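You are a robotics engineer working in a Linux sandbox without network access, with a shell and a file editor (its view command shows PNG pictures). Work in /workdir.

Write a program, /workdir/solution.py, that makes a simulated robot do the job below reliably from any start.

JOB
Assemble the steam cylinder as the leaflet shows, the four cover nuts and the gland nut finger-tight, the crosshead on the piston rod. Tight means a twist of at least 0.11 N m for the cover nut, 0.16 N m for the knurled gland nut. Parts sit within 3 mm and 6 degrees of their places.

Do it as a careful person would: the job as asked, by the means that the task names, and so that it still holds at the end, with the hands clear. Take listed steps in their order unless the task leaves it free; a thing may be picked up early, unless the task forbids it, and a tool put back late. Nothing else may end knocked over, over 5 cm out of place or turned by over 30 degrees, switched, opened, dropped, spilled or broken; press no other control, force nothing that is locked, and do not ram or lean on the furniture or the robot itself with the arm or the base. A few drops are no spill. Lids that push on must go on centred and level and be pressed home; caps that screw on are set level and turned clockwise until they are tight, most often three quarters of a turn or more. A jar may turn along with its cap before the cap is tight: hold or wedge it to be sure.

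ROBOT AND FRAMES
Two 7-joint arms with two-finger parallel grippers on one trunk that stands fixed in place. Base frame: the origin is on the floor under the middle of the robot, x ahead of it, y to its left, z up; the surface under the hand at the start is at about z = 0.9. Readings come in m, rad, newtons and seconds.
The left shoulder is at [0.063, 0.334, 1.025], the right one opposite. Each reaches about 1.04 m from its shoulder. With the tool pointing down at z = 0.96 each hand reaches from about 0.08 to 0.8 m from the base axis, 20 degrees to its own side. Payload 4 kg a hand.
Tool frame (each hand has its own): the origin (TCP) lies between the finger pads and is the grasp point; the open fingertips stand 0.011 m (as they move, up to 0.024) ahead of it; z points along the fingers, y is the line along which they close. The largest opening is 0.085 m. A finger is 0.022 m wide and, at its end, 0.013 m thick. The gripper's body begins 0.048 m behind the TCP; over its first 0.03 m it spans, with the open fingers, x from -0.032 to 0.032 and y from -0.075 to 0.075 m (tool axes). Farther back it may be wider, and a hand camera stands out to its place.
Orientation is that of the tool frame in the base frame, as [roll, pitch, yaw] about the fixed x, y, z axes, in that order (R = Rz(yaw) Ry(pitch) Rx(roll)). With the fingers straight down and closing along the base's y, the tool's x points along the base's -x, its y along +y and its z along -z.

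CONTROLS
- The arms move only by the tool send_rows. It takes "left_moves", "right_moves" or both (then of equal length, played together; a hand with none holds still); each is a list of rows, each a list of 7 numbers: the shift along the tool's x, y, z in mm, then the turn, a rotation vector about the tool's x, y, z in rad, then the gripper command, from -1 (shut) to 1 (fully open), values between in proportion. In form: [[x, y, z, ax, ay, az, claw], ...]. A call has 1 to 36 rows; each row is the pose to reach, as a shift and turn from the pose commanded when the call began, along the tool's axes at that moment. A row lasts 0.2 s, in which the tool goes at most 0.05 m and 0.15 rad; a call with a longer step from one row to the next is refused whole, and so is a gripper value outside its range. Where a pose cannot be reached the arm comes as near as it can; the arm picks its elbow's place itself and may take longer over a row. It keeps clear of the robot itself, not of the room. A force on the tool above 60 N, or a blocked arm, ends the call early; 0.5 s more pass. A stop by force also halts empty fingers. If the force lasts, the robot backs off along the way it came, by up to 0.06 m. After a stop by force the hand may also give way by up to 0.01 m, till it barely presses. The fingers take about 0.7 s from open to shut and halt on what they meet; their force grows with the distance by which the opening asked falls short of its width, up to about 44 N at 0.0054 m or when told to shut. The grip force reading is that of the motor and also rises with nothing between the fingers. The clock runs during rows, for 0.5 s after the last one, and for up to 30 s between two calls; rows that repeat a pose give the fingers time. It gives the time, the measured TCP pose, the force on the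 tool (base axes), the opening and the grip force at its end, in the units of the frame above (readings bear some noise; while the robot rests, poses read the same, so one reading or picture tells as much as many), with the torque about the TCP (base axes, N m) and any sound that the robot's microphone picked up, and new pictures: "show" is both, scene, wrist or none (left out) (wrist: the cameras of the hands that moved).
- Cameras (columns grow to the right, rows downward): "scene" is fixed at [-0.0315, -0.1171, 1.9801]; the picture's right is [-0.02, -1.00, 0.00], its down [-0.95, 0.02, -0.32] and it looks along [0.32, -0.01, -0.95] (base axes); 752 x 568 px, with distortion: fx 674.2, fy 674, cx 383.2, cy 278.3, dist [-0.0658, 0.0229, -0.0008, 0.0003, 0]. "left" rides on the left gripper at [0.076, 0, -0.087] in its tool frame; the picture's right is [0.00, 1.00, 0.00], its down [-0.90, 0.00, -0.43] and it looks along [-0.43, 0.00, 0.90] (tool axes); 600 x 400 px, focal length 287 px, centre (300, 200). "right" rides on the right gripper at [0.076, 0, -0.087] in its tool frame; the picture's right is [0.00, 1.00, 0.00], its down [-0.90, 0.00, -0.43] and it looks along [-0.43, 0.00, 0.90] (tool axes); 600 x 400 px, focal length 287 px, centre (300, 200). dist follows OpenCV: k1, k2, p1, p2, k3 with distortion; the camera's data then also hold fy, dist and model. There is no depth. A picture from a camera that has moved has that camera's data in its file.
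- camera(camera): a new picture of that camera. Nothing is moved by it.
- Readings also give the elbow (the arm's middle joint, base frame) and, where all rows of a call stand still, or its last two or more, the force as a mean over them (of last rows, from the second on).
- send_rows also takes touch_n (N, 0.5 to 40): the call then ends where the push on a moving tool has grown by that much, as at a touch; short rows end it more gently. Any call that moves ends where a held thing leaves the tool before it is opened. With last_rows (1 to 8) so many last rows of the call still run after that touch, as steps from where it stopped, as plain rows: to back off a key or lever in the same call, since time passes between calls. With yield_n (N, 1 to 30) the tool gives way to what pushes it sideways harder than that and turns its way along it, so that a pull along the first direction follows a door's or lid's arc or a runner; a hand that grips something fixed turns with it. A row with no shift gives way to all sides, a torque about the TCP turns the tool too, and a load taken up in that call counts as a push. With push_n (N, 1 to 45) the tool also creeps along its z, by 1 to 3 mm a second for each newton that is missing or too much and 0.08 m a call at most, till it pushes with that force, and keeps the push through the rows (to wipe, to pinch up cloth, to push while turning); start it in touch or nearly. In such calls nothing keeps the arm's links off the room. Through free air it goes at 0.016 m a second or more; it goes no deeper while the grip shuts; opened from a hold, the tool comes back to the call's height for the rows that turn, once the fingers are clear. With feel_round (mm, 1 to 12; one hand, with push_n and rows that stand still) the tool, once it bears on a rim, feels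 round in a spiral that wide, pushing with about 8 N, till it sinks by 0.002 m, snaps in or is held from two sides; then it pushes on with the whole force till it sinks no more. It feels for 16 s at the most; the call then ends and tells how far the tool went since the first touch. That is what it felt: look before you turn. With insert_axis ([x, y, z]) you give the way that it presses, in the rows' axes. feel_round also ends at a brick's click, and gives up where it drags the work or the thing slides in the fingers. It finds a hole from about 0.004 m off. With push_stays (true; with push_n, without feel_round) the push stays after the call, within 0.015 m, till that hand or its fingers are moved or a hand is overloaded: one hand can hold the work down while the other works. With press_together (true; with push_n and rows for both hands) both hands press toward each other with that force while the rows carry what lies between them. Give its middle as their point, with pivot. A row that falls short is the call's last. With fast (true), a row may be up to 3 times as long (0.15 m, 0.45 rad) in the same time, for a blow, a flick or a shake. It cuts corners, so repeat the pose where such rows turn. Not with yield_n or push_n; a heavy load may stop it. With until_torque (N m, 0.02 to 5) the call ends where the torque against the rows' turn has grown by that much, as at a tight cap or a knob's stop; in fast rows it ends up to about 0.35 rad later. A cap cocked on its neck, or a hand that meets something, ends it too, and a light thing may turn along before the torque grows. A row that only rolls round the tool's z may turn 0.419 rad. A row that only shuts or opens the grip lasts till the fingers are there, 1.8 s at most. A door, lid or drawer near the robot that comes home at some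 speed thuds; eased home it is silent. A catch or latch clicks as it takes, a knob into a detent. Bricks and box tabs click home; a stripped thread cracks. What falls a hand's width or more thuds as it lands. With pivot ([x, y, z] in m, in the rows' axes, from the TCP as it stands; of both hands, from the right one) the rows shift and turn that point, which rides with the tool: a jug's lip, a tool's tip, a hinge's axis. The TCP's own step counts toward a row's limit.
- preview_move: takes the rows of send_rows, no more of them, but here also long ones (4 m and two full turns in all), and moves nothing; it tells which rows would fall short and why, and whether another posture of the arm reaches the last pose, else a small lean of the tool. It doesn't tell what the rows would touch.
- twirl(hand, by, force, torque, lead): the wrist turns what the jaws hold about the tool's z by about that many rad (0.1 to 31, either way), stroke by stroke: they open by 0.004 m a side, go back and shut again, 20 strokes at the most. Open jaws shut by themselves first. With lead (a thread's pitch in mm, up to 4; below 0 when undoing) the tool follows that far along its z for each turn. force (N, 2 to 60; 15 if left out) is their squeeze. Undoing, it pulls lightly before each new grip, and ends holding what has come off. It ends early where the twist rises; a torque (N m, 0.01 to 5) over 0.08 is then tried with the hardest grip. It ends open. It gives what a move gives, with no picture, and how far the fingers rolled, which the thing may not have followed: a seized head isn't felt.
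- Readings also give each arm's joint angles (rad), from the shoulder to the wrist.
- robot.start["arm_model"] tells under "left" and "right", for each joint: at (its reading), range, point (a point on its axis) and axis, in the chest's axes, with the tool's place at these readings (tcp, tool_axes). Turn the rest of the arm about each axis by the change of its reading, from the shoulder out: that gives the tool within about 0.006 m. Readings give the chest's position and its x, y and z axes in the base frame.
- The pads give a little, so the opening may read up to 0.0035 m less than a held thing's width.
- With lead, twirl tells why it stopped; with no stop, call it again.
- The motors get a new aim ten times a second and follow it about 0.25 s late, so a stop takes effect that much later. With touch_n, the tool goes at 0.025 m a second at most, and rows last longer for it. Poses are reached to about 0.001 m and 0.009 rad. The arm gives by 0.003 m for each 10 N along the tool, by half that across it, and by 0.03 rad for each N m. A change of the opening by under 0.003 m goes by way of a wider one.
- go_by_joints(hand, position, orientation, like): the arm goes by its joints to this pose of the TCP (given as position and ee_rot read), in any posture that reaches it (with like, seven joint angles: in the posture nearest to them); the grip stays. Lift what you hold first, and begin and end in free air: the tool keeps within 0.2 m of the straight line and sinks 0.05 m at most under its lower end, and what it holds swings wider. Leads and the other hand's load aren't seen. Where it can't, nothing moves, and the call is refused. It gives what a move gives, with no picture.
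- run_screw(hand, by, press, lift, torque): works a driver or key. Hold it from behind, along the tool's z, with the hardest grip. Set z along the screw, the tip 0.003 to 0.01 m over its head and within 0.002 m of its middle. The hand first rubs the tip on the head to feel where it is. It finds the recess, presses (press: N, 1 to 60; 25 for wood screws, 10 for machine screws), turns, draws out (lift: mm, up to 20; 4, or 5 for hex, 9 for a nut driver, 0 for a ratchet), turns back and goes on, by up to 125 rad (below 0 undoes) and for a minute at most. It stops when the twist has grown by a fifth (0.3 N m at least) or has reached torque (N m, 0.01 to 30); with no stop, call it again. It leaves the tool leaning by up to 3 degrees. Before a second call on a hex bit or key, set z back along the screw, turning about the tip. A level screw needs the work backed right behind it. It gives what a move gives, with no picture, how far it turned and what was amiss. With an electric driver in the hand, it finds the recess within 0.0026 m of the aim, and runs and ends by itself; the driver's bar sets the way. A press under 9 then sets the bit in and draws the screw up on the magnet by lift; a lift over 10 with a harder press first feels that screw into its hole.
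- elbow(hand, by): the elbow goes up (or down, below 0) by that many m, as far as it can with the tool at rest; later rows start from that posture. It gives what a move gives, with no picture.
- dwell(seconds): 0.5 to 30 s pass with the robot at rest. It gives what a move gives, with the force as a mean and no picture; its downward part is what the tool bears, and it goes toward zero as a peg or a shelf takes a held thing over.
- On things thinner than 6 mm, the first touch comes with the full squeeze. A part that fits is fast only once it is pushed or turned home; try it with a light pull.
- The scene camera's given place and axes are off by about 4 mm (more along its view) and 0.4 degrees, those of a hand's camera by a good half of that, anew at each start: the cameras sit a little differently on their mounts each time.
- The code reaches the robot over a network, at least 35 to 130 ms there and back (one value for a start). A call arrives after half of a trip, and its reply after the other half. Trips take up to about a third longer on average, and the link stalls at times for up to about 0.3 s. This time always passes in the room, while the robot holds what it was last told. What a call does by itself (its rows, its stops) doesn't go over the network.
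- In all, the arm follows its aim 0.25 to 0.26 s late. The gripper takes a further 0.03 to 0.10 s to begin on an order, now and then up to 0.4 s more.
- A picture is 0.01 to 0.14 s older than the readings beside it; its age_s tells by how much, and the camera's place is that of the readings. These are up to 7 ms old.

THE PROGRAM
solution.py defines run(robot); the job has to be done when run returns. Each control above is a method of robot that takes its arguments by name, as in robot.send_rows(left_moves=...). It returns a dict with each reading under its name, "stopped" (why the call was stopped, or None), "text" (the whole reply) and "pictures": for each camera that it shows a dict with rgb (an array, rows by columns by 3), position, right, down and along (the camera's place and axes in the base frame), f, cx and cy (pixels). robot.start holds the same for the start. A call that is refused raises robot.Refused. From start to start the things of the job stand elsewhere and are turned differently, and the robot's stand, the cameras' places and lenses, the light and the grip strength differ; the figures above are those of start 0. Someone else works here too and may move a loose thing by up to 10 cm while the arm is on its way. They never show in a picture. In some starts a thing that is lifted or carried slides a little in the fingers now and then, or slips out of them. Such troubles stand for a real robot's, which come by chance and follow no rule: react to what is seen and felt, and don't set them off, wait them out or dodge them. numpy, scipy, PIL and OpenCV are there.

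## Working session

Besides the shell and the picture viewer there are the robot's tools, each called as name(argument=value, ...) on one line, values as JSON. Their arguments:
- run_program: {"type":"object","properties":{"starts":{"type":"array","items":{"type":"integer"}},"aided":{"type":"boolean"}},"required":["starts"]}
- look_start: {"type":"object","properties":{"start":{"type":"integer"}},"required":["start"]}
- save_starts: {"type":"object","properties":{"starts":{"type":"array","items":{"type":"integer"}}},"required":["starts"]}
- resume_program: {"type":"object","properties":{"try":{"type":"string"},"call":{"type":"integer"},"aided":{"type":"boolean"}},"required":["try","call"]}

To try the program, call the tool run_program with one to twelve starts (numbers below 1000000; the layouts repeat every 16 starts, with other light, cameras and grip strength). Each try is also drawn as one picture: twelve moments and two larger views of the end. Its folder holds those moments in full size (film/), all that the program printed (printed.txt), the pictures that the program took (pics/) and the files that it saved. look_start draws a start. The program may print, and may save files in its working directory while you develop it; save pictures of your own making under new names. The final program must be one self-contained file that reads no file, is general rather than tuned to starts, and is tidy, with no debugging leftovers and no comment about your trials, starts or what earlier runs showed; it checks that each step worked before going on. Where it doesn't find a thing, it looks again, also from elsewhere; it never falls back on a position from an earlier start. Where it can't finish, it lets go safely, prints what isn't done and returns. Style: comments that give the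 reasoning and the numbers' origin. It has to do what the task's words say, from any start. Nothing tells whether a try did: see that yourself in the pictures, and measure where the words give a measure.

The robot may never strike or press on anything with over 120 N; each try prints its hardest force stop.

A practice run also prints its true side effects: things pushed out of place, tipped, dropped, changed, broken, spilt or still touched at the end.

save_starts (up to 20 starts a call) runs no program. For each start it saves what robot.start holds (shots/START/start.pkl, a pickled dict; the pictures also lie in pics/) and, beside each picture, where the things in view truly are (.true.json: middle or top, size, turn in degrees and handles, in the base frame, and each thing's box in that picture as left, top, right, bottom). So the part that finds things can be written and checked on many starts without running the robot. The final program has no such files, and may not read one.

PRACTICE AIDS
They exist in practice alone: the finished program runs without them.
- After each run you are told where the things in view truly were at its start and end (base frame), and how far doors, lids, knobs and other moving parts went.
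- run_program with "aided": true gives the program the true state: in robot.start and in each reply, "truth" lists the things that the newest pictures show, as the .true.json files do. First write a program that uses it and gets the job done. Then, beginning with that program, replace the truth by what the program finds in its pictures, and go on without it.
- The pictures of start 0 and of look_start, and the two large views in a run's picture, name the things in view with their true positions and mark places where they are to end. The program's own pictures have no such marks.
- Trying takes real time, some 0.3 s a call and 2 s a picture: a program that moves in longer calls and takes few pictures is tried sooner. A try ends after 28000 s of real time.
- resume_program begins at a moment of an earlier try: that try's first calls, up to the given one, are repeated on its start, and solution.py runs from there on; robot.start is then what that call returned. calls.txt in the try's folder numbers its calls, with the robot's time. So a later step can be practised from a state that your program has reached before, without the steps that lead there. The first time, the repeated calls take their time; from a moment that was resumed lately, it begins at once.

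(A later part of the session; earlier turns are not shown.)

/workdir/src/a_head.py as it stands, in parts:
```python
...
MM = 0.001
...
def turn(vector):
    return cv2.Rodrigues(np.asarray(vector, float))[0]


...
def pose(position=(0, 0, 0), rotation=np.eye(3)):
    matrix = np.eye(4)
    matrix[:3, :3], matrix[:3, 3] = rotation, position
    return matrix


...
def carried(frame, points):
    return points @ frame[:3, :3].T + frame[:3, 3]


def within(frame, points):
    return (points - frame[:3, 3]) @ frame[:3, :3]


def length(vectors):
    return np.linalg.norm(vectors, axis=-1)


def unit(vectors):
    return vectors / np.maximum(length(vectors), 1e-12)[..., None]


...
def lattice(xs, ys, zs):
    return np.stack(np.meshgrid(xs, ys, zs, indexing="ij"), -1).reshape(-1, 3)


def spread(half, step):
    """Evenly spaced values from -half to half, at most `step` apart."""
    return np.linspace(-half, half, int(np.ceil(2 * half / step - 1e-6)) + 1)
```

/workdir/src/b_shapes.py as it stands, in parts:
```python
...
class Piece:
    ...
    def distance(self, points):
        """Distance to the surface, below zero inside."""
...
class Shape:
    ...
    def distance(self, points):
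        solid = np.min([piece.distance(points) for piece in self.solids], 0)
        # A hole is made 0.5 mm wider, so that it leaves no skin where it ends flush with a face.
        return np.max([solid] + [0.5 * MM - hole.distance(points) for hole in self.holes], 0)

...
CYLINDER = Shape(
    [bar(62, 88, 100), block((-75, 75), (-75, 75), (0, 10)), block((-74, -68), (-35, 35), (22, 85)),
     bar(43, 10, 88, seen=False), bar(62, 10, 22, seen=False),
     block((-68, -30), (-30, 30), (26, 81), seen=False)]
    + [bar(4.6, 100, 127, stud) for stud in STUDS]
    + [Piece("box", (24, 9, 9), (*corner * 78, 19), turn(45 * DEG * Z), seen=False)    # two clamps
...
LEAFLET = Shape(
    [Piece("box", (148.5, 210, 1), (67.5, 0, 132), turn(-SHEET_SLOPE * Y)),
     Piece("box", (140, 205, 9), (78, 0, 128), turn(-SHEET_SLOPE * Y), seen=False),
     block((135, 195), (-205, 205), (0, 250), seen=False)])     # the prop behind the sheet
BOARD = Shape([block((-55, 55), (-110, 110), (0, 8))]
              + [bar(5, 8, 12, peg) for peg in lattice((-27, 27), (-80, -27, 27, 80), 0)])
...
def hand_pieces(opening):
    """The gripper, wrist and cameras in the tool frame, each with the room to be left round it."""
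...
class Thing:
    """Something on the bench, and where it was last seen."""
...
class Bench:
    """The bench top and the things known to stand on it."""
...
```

```bash
cd /workdir && mkdir -p data && for d in runs/013_start* runs/014_start* runs/015_start*; do n=${d##*start}; mkdir -p data/$n; cp $d/shots.pkl $d/truth.pkl data/$n/; done
cat > dev/crops.py <<'E'
import pickle,numpy as np,cv2,sys,ast
name=sys.argv[1]; half=int(sys.argv[2]); sc=float(sys.argv[3]); cols=int(sys.argv[4])
ims=[]
for n in range(16):
    S=pickle.load(open(f'data/{n}/shots.pkl','rb'))
    for i,p in enumerate(S):
        if p['tag'].startswith('close') and any(k in p['tag'] for k in name.split(',')):
            c=np.array(ast.literal_eval(p['tag'][p['tag'].index('['):])); q=c-p['position']
            u,v=(p['f']*q@p['right']/(q@p['along'])+300,p['f']*q@p['down']/(q@p['along'])+200)
            im=cv2.getRectSubPix(p['rgb'][:,:,::-1].copy(),(2*half,2*half),(u,v)); im=cv2.resize(im,None,fx=sc,fy=sc,interpolation=cv2.INTER_CUBIC)[::-1,::-1].copy()
            cv2.putText(im,f'{n}/{i}',(2,12),0,0.45,(0,0,255),1); ims.append(im)
while len(ims)%cols: ims.append(ims[0]*0)
cv2.imwrite('v/m.png',np.vstack([np.hstack(ims[i:i+cols]) for i in range(0,len(ims),cols)]))
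E
python3 dev/crops.py "cover nut" 30 2.5 11; cp v/m.png v/nuts.png; python3 dev/crops.py "bush,ring" 30 2.5 11;  cp v/m.png v/rings.png;  python3 dev/crops.py "crosshead" 60 2 7; python3 -c "
import pickle
print(pickle.load(open('data/2/truth.pkl','rb'))[1][:7])"
```

```text
[{'name': 'piston with rod', 'centre': [0.489, 0.339, 0.972], 'size': [0.06, 0.06, 0.145], 'yaw': -61.0, 'tilt': 0, 'foot_top_z': [0.9, 1.045]}, {'name': 'copper gasket', 'centre': [0.261, 0.41, 0.915], 'size': [0.124, 0.124, 0.002], 'yaw': -90.0, 'tilt': 0, 'foot_top_z': [0.914, 0.916]}, {'name': 'back cover', 'centre': [0.472, 0.594, 0.922], 'size': [0.124, 0.124, 0.045], 'yaw': -6.0, 'tilt': 0, 'foot_top_z': [0.9, 0.945]}, {'name': 'packing ring', 'centre': [0.209, 0.218, 0.904], 'size': [0.024, 0.024, 0.008], 'yaw': 24.0, 'tilt': 0, 'foot_top_z': [0.9, 0.908]}, {'name': 'packing ring', 'centre': [0.321, -0.151, 0.904], 'size': [0.024, 0.024, 0.008], 'yaw': 133.0, 'tilt': 0, 'foot_top_z': [0.9, 0.908]}, {'name': 'crosshead', 'centre': [0.338, 0.048, 0.926], 'size': [0.044, 0.026, 0.054], 'yaw': -1.0, 'tilt': 57, 'foot_top_z': [0.892, 0.959]}, {'name': 'cover nut', 'centre': [0.207, 0.138, 0.904], 'size': [0.017, 0.02, 0.008], 'yaw': 96.0, 'tilt': 0, 'foot_top_z': [0.9, 0.908]}]
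```

View /workdir/v/nuts.png

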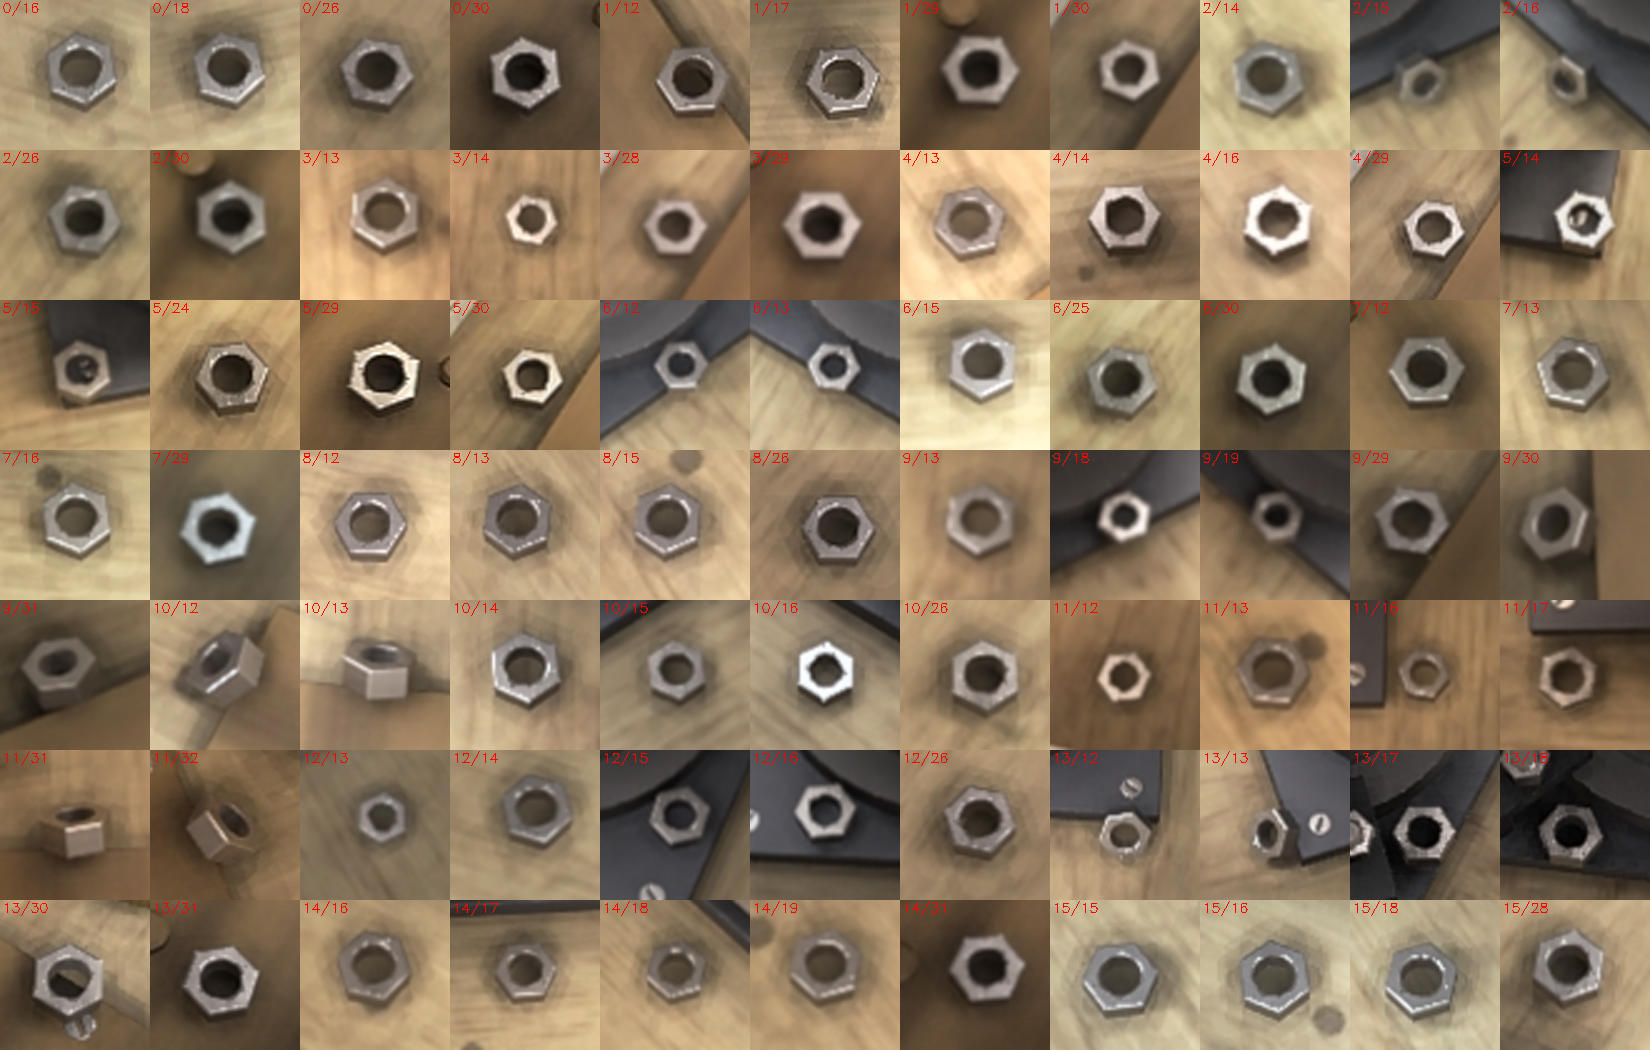

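View /workdir/v/rings.png

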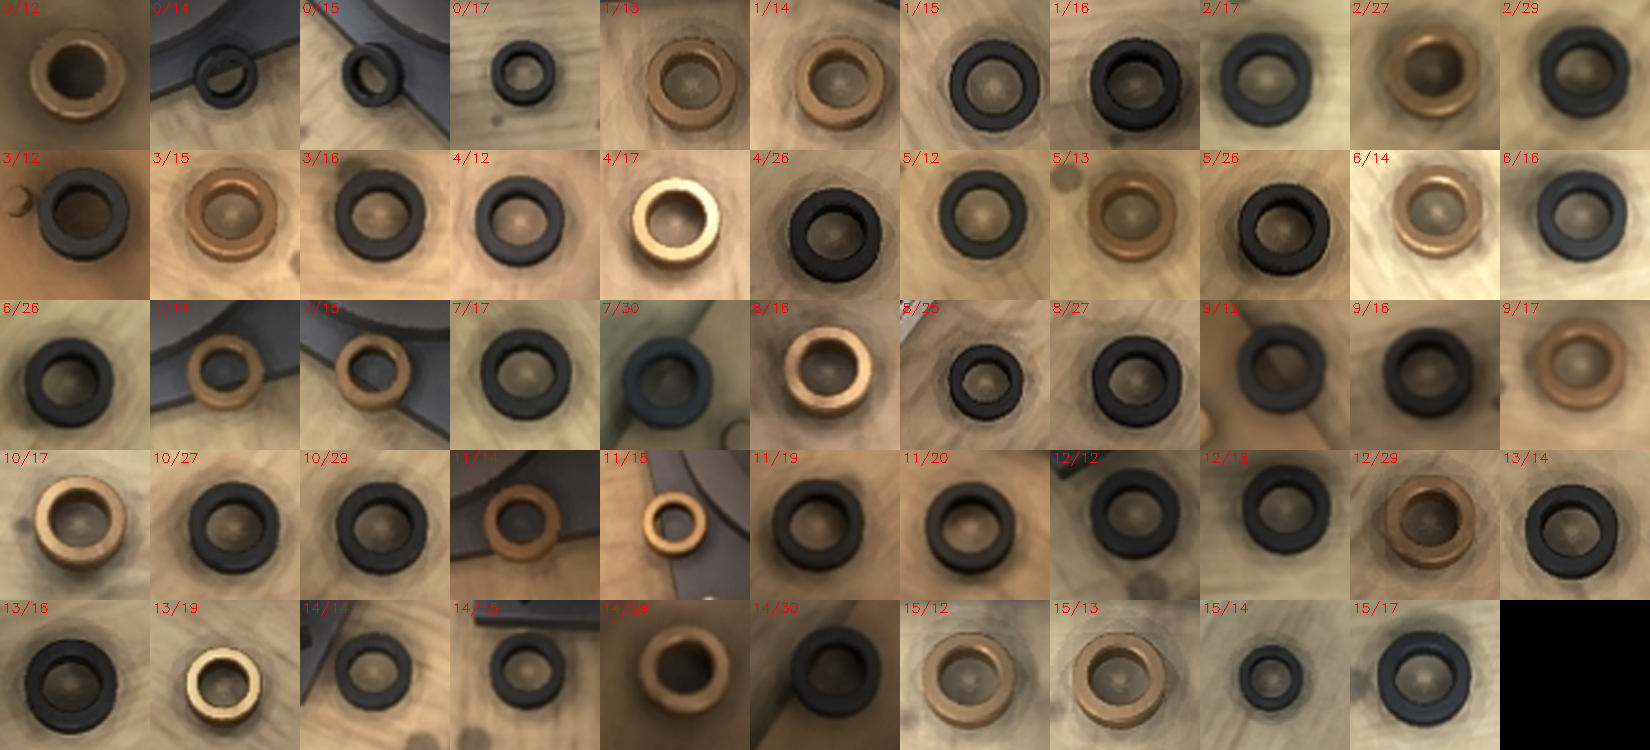

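View /workdir/v/m.png

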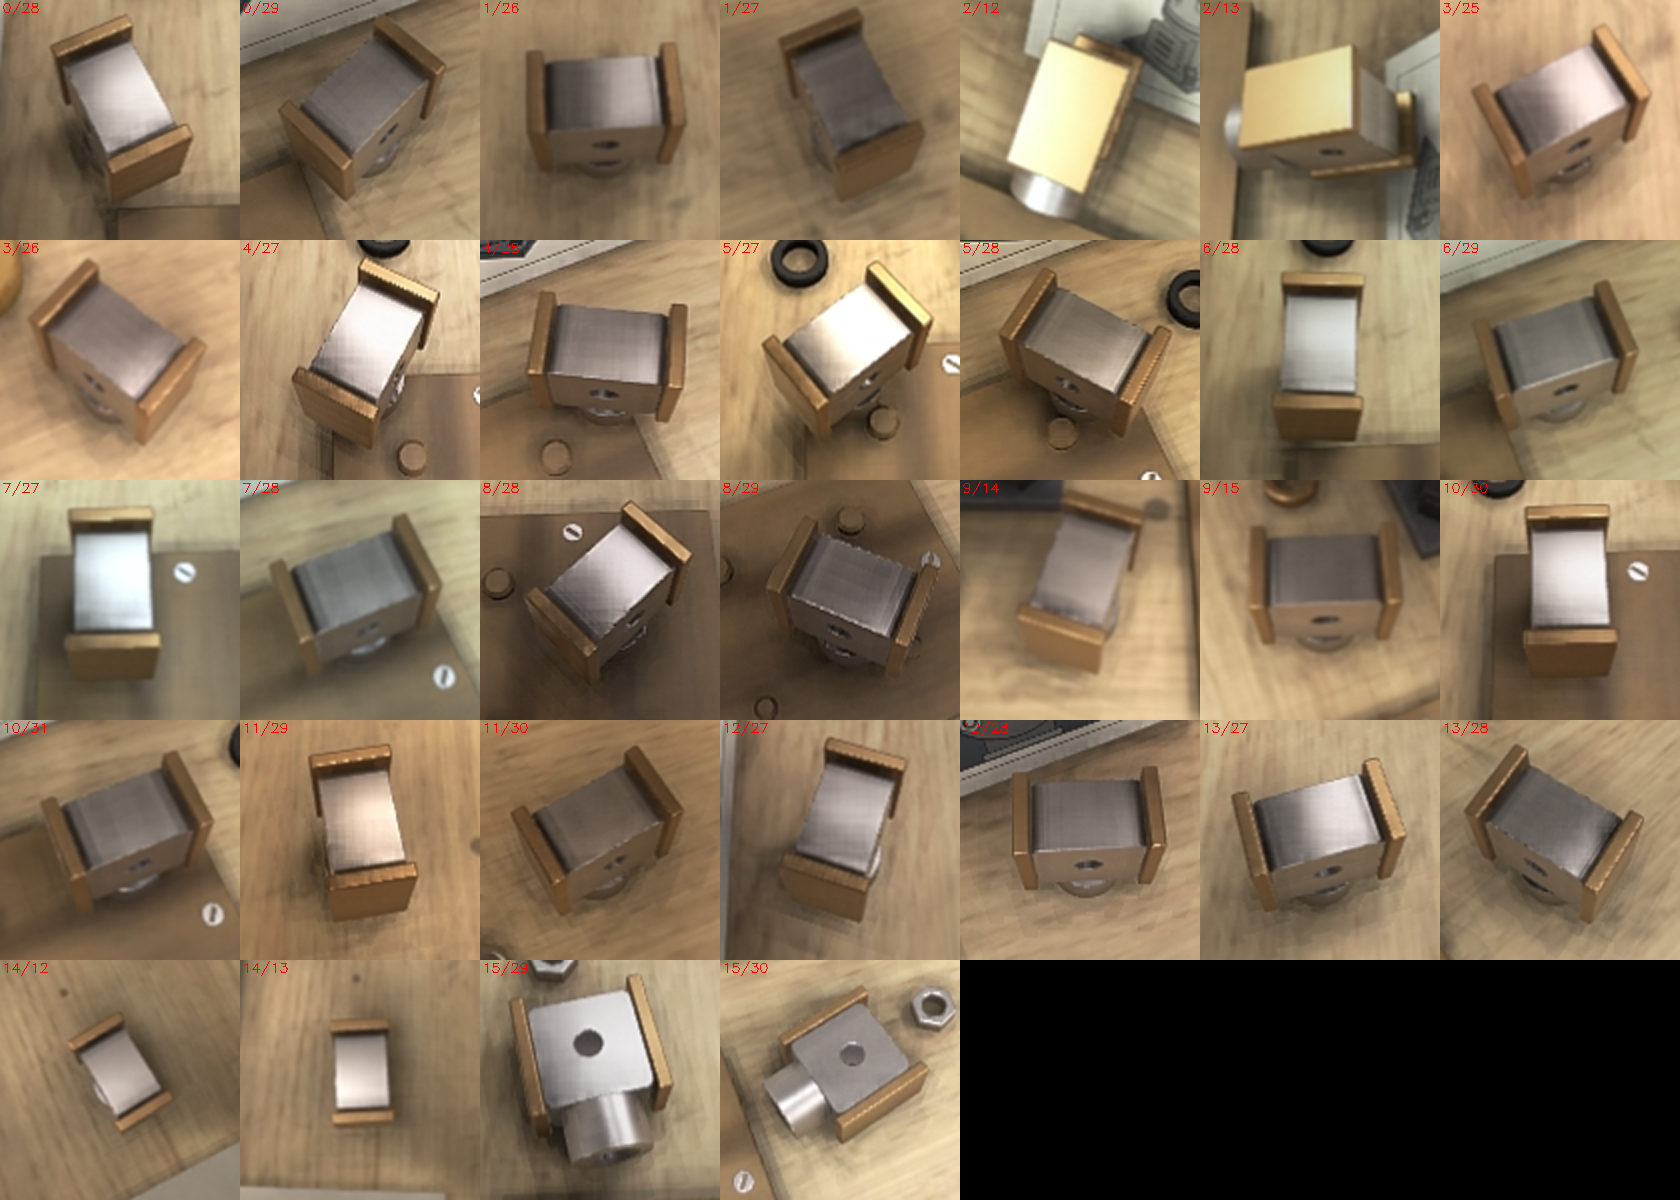

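```bash
cd /workdir && cat > src/c_view.py <<'E'
# ---------------------------------------------------------------------------------- pictures

EDGE_BINS = 12      # directions into which edges are sorted, 15 degrees each


def given_pose(picture):
    axes = np.stack([picture["right"], picture["down"], picture["along"]], 1)
    return pose(picture["position"], Rotation.from_matrix(axes).as_matrix())


class Lens:
    """How a camera is said to sit on its hand, and by how much that is wrong."""

    def __init__(self, picture, tool):
        self.mount = np.linalg.inv(tool) @ given_pose(picture)
        self.error = np.eye(4)


class View:
    """A picture from a hand camera, with the places and directions of its edges."""

    def __init__(self, picture, lens, opening):
        self.lens, self.opening, self.rgb = lens, opening, picture["rgb"]
        self.given = given_pose(picture)
        self.tool = self.given @ np.linalg.inv(lens.mount)
        self.focal = picture["f"]
        self.centre = np.array([picture["cx"], picture["cy"]]) - 0.5    # pixel 0 spans 0 to 1
        self.free = np.ones(self.rgb.shape[:2], np.uint8)               # not behind the fingers
        for piece, _ in hand_pieces(opening)[5:]:
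            corners = carried(self.tool @ piece.frame, lattice(*[(-h, h) for h in piece.half]))
            cv2.fillConvexPoly(self.free, cv2.convexHull(self.project(corners).astype(np.int32)), 0)
        self.free = cv2.erode(self.free, np.ones((7, 7)), borderValue=0)
        # Logarithms make a contrast the same in light and shade. The two colour differences
        # count double: grey steel on pale wood differs in little else.
        red, green, blue = np.log(self.rgb.astype(np.float32) + 8).transpose(2, 0, 1)
        tones = [(red + green + blue) / 3, 2 * (red - blue), 2 * green - red - blue]
        self.tones = np.dstack([cv2.GaussianBlur(tone, (0, 0), blur)
                                for tone, blur in zip(tones, (0.6, 1.1, 1.1))]).astype(np.float16)
        self._evidence = {}

    @property
    def camera(self):
        return self.given @ self.lens.error

    @property
    def eye(self):
        return self.camera[:3, 3]

    def project(self, points):
        points = within(self.camera, points)
        return points[..., :2] / np.maximum(points[..., 2:], 0.01) * self.focal + self.centre

    def on_plane(self, pixels, height):
        camera = self.camera
        rays = np.c_[(pixels - self.centre) / self.focal, np.ones(len(pixels))] @ camera[:3, :3].T
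        return camera[:3, 3] + rays * (height - camera[2, 3]) / rays[:, 2:]

    def shows(self, points):
        """Whether points are in the picture and not behind a finger. The camera lies in the plane
        midway between the fingers, so they cannot hide what is between them."""
        pixels = self.project(points)
        inside = (np.abs(pixels - self.centre) < self.centre - 3).all(-1)
        column, row = np.moveaxis((pixels * inside[..., None]).round().astype(int), -1, 0)
        between = np.abs(within(self.tool, points)[..., 1]) < self.opening / 2 - MM
        return inside & ((self.free[row, column] > 0) | between)

    def sample(self, pixels):
        """The three tones at these pixels."""
        return cv2.remap(self.tones.astype(np.float32), pixels.astype(np.float32), None,
                         cv2.INTER_CUBIC, borderMode=cv2.BORDER_REPLICATE)

    def evidence(self, slack):
        """For each direction and pixel, from 0 to 255: is there such an edge within `slack` px?"""
        if slack not in self._evidence:
            tones = self.tones.astype(np.float32)
            dx, dy = (cv2.Sobel(tones, -1, *order, scale=1 / 8) for order in ((1, 0), (0, 1)))
            double = ((dx + 1j * dy) ** 2).sum(-1)      # twice the angle, so that signs drop out
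            size, angle = np.sqrt(np.abs(double)), np.angle(double) / 2
            grid = np.mgrid[:size.shape[0], :size.shape[1]][::-1].astype(np.float32)
            step = np.stack([np.cos(angle), np.sin(angle)])
            crest = np.all([size >= cv2.remap(size, *(grid + way * step), cv2.INTER_LINEAR)
                            for way in (-1, 1)], 0)
            strength = edge_strength(size) * crest * self.free * np.float32(255)
            maps = []
            for direction in np.arange(EDGE_BINS) * np.pi / EDGE_BINS:
                near = strength * np.maximum(np.cos(2 * (angle - np.float32(direction))), 0) ** 2
                for ring in range(slack):
                    near = np.maximum(near, cv2.dilate(near, np.ones((3, 3))) * 0.6 ** (1 / slack))
                maps.append(near)
            # In clutter, such as print, there are edges of all directions: they prove little.
            self._evidence[slack] = np.clip(maps - 0.6 * np.mean(maps, 0), 0, 255).astype(np.uint8)
        return self._evidence[slack]

    def edge_normals(self, points, tangents):
        pixels = self.project(points)
        along = unit(self.project(points + MM * tangents) - pixels)
        return pixels, along[..., ::-1] * (1, -1)

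    def nearest_edges(self, pixels, normals, slack):
        """How far along its normal each pixel is from a like edge, and how sure that edge is."""
        steps = np.arange(-2 * slack - 1, 2 * slack + 1.1, 0.5)
        lines = pixels[:, None] + normals[:, None] * steps[:, None]
        sideways = normals[:, None, ::-1] * (0.75, -0.75)
        left, right = np.split(self.sample(np.vstack([lines + sideways, lines - sideways])), 2)
        across = length((left + right)[:, 2:] - (left + right)[:, :-2]) / 2
        along = length(left - right)[:, 1:-1] / 1.5
        before, size, after = across[:, :-2], across[:, 1:-1], across[:, 2:]
        crest = (size >= before) & (size > after)
        offsets = steps[2:-2] + 0.25 * crest * (after - before) / (2 * size - before - after + 1e-9)
        sure = (crest * edge_strength(np.maximum(size - along[:, 1:-1], 0))
                * np.exp(-0.5 * (offsets / slack) ** 2))
        best = np.arange(len(pixels)), sure.argmax(1)
        return offsets[best], sure[best]

    def plan(self, grid):
        """The grain of the bench at the points of a grid, and where the picture shows it."""
        pixels = self.project(grid).astype(np.float32)
        grey = self.sample(pixels)[..., 0]
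        shown = cv2.remap(self.free, pixels, None, cv2.INTER_NEAREST)
        return cv2.GaussianBlur(grey, (0, 0), 0.8) - cv2.GaussianBlur(grey, (0, 0), 4), shown


def edge_strength(step):
    """From 0 to 1. Wood grain changes a tone by up to 0.02 a pixel, a part's edge by 0.05 or more."""
    return step ** 2 / (step ** 2 + np.float32(0.04) ** 2)


def grain_matches(views, bench, slack):
    """Spots of the bench's grain seen in two views: rows of the views' numbers and the pixels."""
    middle = np.mean([view.on_plane(view.centre[None], bench.height)[0] for view in views], 0)
    grid = (middle + lattice(spread(0.3, MM), spread(0.36, MM), 0)).reshape(601, 721, 3)
    half, rim = 14, 14 + slack
    plans = [view.plan(grid) for view in views]
    shown = [cv2.erode(plan[1], np.ones((2 * rim + 1,) * 2), borderValue=0) for plan in plans]
    matches = []
    for first, (grain, _) in enumerate(plans):
        corners = cv2.goodFeaturesToTrack(np.clip(grain, -0.06, 0.06), 120, 0.02, half,
                                          mask=shown[first], blockSize=15)
        if corners is None:
            continue
        columns, rows = corners[:, 0].astype(int).T
        bare = bench.distance(grid[rows, columns] + 0.02 * Z) > 0.019
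        for row, column, second in ((*spot, second) for spot in zip(rows[bare], columns[bare])
                                    for second in range(len(views)) if second != first):
            if not shown[second][row, column]:
                continue
            likeness = cv2.matchTemplate(
                plans[second][0][row - rim:row + rim + 1, column - rim:column + rim + 1],
                grain[row - half:row + half + 1, column - half:column + half + 1], cv2.TM_CCOEFF_NORMED)
            peak = np.array(np.unravel_index(likeness.argmax(), likeness.shape))
            if likeness.max() < 0.8 or peak.min() == 0 or peak.max() == 2 * slack:
                continue
            top = likeness[peak[0] - 1:peak[0] + 2, peak[1] - 1:peak[1] + 2]
            slope = np.array([top[2, 1] - top[0, 1], top[1, 2] - top[1, 0]]) / 2
            skew = (top[2, 2] + top[0, 0] - top[0, 2] - top[2, 0]) / 4
            bend = np.array([[np.diff(top[:, 1], 2)[0], skew], [skew, np.diff(top[1], 2)[0]]])
            if np.linalg.eigvalsh(bend).max() < -0.02:      # a peak, not a ridge along the grain
                shift = np.r_[peak - slack - np.linalg.solve(bend, slope), 0] * MM
                matches.append([first, second, *views[first].project(grid[row, column]),
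                                *views[second].project(grid[row, column] + shift)])
    return np.array(matches).reshape(-1, 6)


def calibrate(views, bench):
    """Find the error of a camera's mount: the one with which all its views agree on the bench."""
    lens, error = views[0].lens, np.zeros(6)
    for slack in (9, 3):
        matches = grain_matches(views, bench, slack)

        def misfits(error):
            lens.error = pose(error[:3] * MM, turn(error[3:] * MM))
            spots = np.zeros((2, len(matches), 3))
            for end, (number, view) in itertools.product((0, 1), enumerate(views)):
                own = matches[:, end] == number
                spots[end, own] = view.on_plane(matches[own, 2 + 2 * end:4 + 2 * end], bench.height)
            # The brief gives the error's size, about 2 mm and 4 mrad; that steadies a poor fit.
            return np.r_[(spots[0] - spots[1])[:, :2].ravel() / MM, error * 0.03]

        result = least_squares(misfits, error, loss="cauchy", f_scale=0.3)
        error = result.x
        misfits(error)
    return len(matches), np.median(np.abs(result.fun)), error
E
cat > dev/ld.py <<'E'
import pickle,time,sys,os
os.environ.setdefault('OMP_NUM_THREADS','1'); os.environ.setdefault('OPENBLAS_NUM_THREADS','1')
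for f in sorted(os.listdir('/workdir/src')):
    if f.endswith('.py'): exec(compile(open('/workdir/src/'+f).read(),f,'exec'))
cv2.setNumThreads(1)
np.set_printoptions(precision=4,suppress=True,linewidth=200)
def load(n,cal=True):
    S=pickle.load(open(f'/workdir/data/{n}/shots.pkl','rb')); C,T=pickle.load(open(f'/workdir/data/{n}/truth.pkl','rb'))
    lens={p['side']:Lens(p,p['tool']) for p in S[:2]}
    if cal:
        for s,e in pickle.load(open(f'/workdir/data/{n}/cal.pkl','rb')).items(): lens[s].error=e
    V=[]
    for p in S:
        v=View(p,lens[p['side']],p['w']); v.side,v.tag=p['side'],p['tag']; V.append(v)
    return V,C,T,lens
def tour(V,side=None): return [v for v in V if not v.tag.startswith('close') and side in(None,v.side)]
E
cat > dev/t_cal.py <<'E'
exec(open('/workdir/dev/ld.py').read())
for n in map(int,sys.argv[1:]):
    V,C,T,lens=load(n,False); b=Bench()
    lf=[t for t in T if t['name']=='cylinder leaflet'][0]
    b.things+=[Thing(CYLINDER,pose(C)),Thing(LEAFLET,pose([lf['centre'][0]-0.0965,lf['centre'][1],0.9])),Thing(BOARD,pose(C+[-.1,-.24,0]))]
    for s in('left','right'):
        t=time.time(); r=calibrate(tour(V,s),b); print(n,s,r[0],round(r[1],2),r[2].round(1),round(time.time()-t,1))
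    pickle.dump({s:l.error for s,l in lens.items()},open(f'data/{n}/cal.pkl','wb'))
E
(python3 dev/t_cal.py 0 1 2 3 4 5 6 7 > /tmp/a.txt 2>&1 &  python3 dev/t_cal.py 8 9 10 11 12 13 14 15 > /tmp/b.txt 2>&1; wait); cat /tmp/a.txt /tmp/b.txt
```

```text
0 left 1476 0.19 [-0.4 -1.1  3.5  1.7  0.4  3.1] 6.7
0 right 662 0.24 [ 0.3 -0.6  0.1 -5.2  1.2 -3.1] 3.5
1 left 1661 0.26 [ 3.8  2.1  0.4  2.1 -0.6  0.5] 6.9
1 right 428 0.13 [ 2.4 -0.3  4.4  1.5 -0.9 -2.7] 3.1
2 left 1572 0.22 [-1.5  0.3  3.6 -0.7 -1.8  3.9] 7.2
2 right 460 0.16 [ 1.4 -1.  -0.3  0.7 -3.   6.9] 3.5
3 left 1389 0.28 [ 0.3 -2.5  1.8 -1.3  5.   3.5] 6.4
3 right 503 0.16 [-1.  -1.7  4.7 -3.6  1.  -1.3] 3.3
4 left 1389 0.18 [-0.8 -0.2 -2.1  1.2 -1.5  5.6] 5.6
4 right 634 0.23 [ 1.4  1.2  1.  -1.5 -1.6  1.5] 2.7
5 left 1777 0.25 [ 1.7 -0.7 -3.2  1.9  2.   2.3] 6.2
5 right 691 0.18 [ 1.  -0.2 -1.1 -2.   2.6  1. ] 3.7
6 left 1652 0.25 [ 2.2 -2.6 -0.9 -1.2 -0.6 -3. ] 7.5
6 right 483 0.22 [-1.   0.6 -4.1 -2.3 -1.2  4. ] 3.7
7 left 1325 0.18 [-0.1 -1.8  2.3 -0.3 -2.8 -1.2] 6.6
7 right 521 0.12 [-2.1  0.6 -0.  -7.5  0.9 -0.7] 3.3
8 left 1518 0.2 [-0.2 -1.1 -2.3 -0.5 -5.1  3.1] 7.4
8 right 595 0.24 [ 1.5  1.7  0.7 -0.2  2.4 -0.8] 3.5
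9 left 1175 0.28 [ 1.  -1.7 -0.1  1.4 -1.9 -0.8] 6.9
9 right 485 0.23 [-3.2  0.4 -1.3  1.8 -2.  -0.6] 3.5
10 left 1358 0.28 [ 0.  -1.   2.9  0.9 -0.7  1.2] 6.8
10 right 834 0.27 [ 1.1 -0.5 -0.  -1.5  5.1 -1.4] 3.4
11 left 1319 0.31 [-1.8  0.2  3.3  2.2  1.3  6.7] 5.9
11 right 378 0.19 [ 0.2  0.1 -1.8  0.3 -1.7 -0.5] 3.0
12 left 1339 0.28 [ 0.7 -2.4 -1.5  6.3  1.8 -0.7] 6.0
12 right 586 0.17 [ 1.5  0.4 -2.3 -0.6  0.4 -0.2] 3.6
13 left 1604 0.21 [ 0.3  2.2  4.9  0.6 -5.1 -1.4] 7.1
13 right 539 0.17 [-2.2  0.4  5.1 -0.   4.8  1.4] 3.9
14 left 1209 0.23 [ 0.5 -2.4  4.5 -3.9 -2.6  0.8] 6.9
14 right 636 0.14 [ 1.8 -1.8 -2.2 -3.1 -1.3  5.4] 3.3
15 left 1331 0.22 [-0.4  0.8  5.7  3.6 -4.8  1.4] 7.4
15 right 488 0.24 [-0.7 -0.9  1.8  4.1 -3.  -0.2] 3.6
```

```bash
cd /workdir && cat > dev/t_cal2.py <<'E'
exec(open('/workdir/dev/ld.py').read())
for n in map(int,sys.argv[1:]):
    V,C,T,lens=load(n); b=Bench()
    lf=[t for t in T if t['name']=='cylinder leaflet'][0]
    b.things+=[Thing(CYLINDER,pose(C)),Thing(LEAFLET,pose([lf['centre'][0]-0.0965,lf['centre'][1],0.9])),Thing(BOARD,pose(C+[-.1,-.24,0]))]
    for s in('left','right'):
        views=tour(V,s); matches=grain_matches(views,b,3); L=lens[s]; f0=views[0].focal
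        out=f'{n} {s:5}'
        for free in ([1,1,1,1,1,1,0,0],[1,1,1,1,1,1,1,0],[1,1,1,1,1,1,1,1]):
          def misfits(x):
            error=x*free
            L.error = pose(error[:3] * MM, turn(error[3:6] * MM))
            spots = np.zeros((2, len(matches), 3))
            for end, (number, view) in itertools.product((0, 1), enumerate(views)):
                own = matches[:, end] == number; view.focal=f0*(1+error[7]*MM)
                spots[end, own] = view.on_plane(matches[own, 2 + 2 * end:4 + 2 * end], 0.9+error[6]*MM)
            return np.r_[(spots[0] - spots[1])[:, :2].ravel() / MM, x * 0.03]
          r=least_squares(misfits,np.zeros(8),loss='cauchy',f_scale=0.3)
          out+=f' | {np.median(np.abs(r.fun)):.2f} '+' '.join(f'{a:5.1f}' for a in r.x[[0,1,2,6,7]])
        print(out)
E
(python3 dev/t_cal2.py 0 1 2 3  > /tmp/a.txt 2>&1 &  python3 dev/t_cal2.py 8 9 10 11  > /tmp/b.txt 2>&1; wait); cat /tmp/a.txt /tmp/b.txt
```

```text
0 left  | 0.19  -0.4  -1.1   3.5   0.0   0.0 | 0.17  -0.4  -0.7   2.3   1.2   0.0 | 0.17  -0.4  -0.8   1.6   1.3   2.1
0 right | 0.24   0.3  -0.6   0.2   0.0   0.0 | 0.20   0.3  -1.1   1.0  -1.1   0.0 | 0.20   0.3  -1.0   0.9  -1.1   0.6
1 left  | 0.25   3.8   2.1   0.4   0.0   0.0 | 0.25   3.8   2.4  -0.4   0.8   0.0 | 0.25   3.7   2.2  -1.4   0.9   2.7
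1 right | 0.13   2.4  -0.3   4.4   0.0   0.0 | 0.13   2.4  -0.2   4.2   0.2   0.0 | 0.13   2.4  -0.2   4.1   0.2   0.3
2 left  | 0.22  -1.5   0.3   3.6   0.0   0.0 | 0.21  -1.5   0.5   3.0   0.6   0.0 | 0.21  -1.5   0.4   2.3   0.6   2.1
2 right | 0.17   1.4  -1.0  -0.3   0.0   0.0 | 0.17   1.4  -1.0  -0.3  -0.0   0.0 | 0.17   1.4  -1.0  -0.2  -0.0  -0.4
3 left  | 0.28   0.3  -2.5   1.8   0.0   0.0 | 0.19   0.4  -1.7  -0.3   1.9   0.0 | 0.20   0.4  -1.8  -0.7   2.0   1.1
3 right | 0.16  -1.0  -1.6   4.7   0.0   0.0 | 0.16  -1.0  -1.7   4.9  -0.2   0.0 | 0.15  -0.8  -1.7   3.6  -0.3   3.5
8 left  | 0.20  -0.2  -1.1  -2.3   0.0   0.0 | 0.16  -0.1  -0.6  -3.7   1.4   0.0 | 0.16  -0.1  -0.6  -3.9   1.4   0.6
8 right | 0.23   1.5   1.7   0.8   0.0   0.0 | 0.22   1.5   1.8   0.4   0.6   0.0 | 0.22   1.6   1.9   0.1   0.6   1.1
9 left  | 0.28   1.0  -1.7  -0.1   0.0   0.0 | 0.25   1.0  -1.2  -1.4   1.3   0.0 | 0.24   0.9  -1.4  -1.9   1.3   1.5
9 right | 0.23  -3.2   0.3  -1.3   0.0   0.0 | 0.14  -3.1  -0.4  -0.0  -1.5   0.0 | 0.14  -3.0  -0.4   0.6  -1.5  -2.0
10 left  | 0.29   0.0  -1.0   2.9   0.0   0.0 | 0.29  -0.1  -0.6   1.7   1.1   0.0 | 0.29  -0.1  -0.7   1.4   1.1   1.2
10 right | 0.26   1.1  -0.5  -0.0   0.0   0.0 | 0.26   1.1  -0.2  -0.5   0.7   0.0 | 0.25   1.1  -0.3  -1.6   0.5   3.4
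11 left  | 0.31  -1.8   0.2   3.3   0.0   0.0 | 0.30  -1.8   0.5   2.6   0.6   0.0 | 0.29  -1.8   0.5   2.7   0.6  -0.3
11 right | 0.18   0.2   0.1  -1.8   0.0   0.0 | 0.13   0.1  -0.3  -1.0  -0.9   0.0 | 0.13   0.1  -0.3  -0.8  -0.9  -0.5
```

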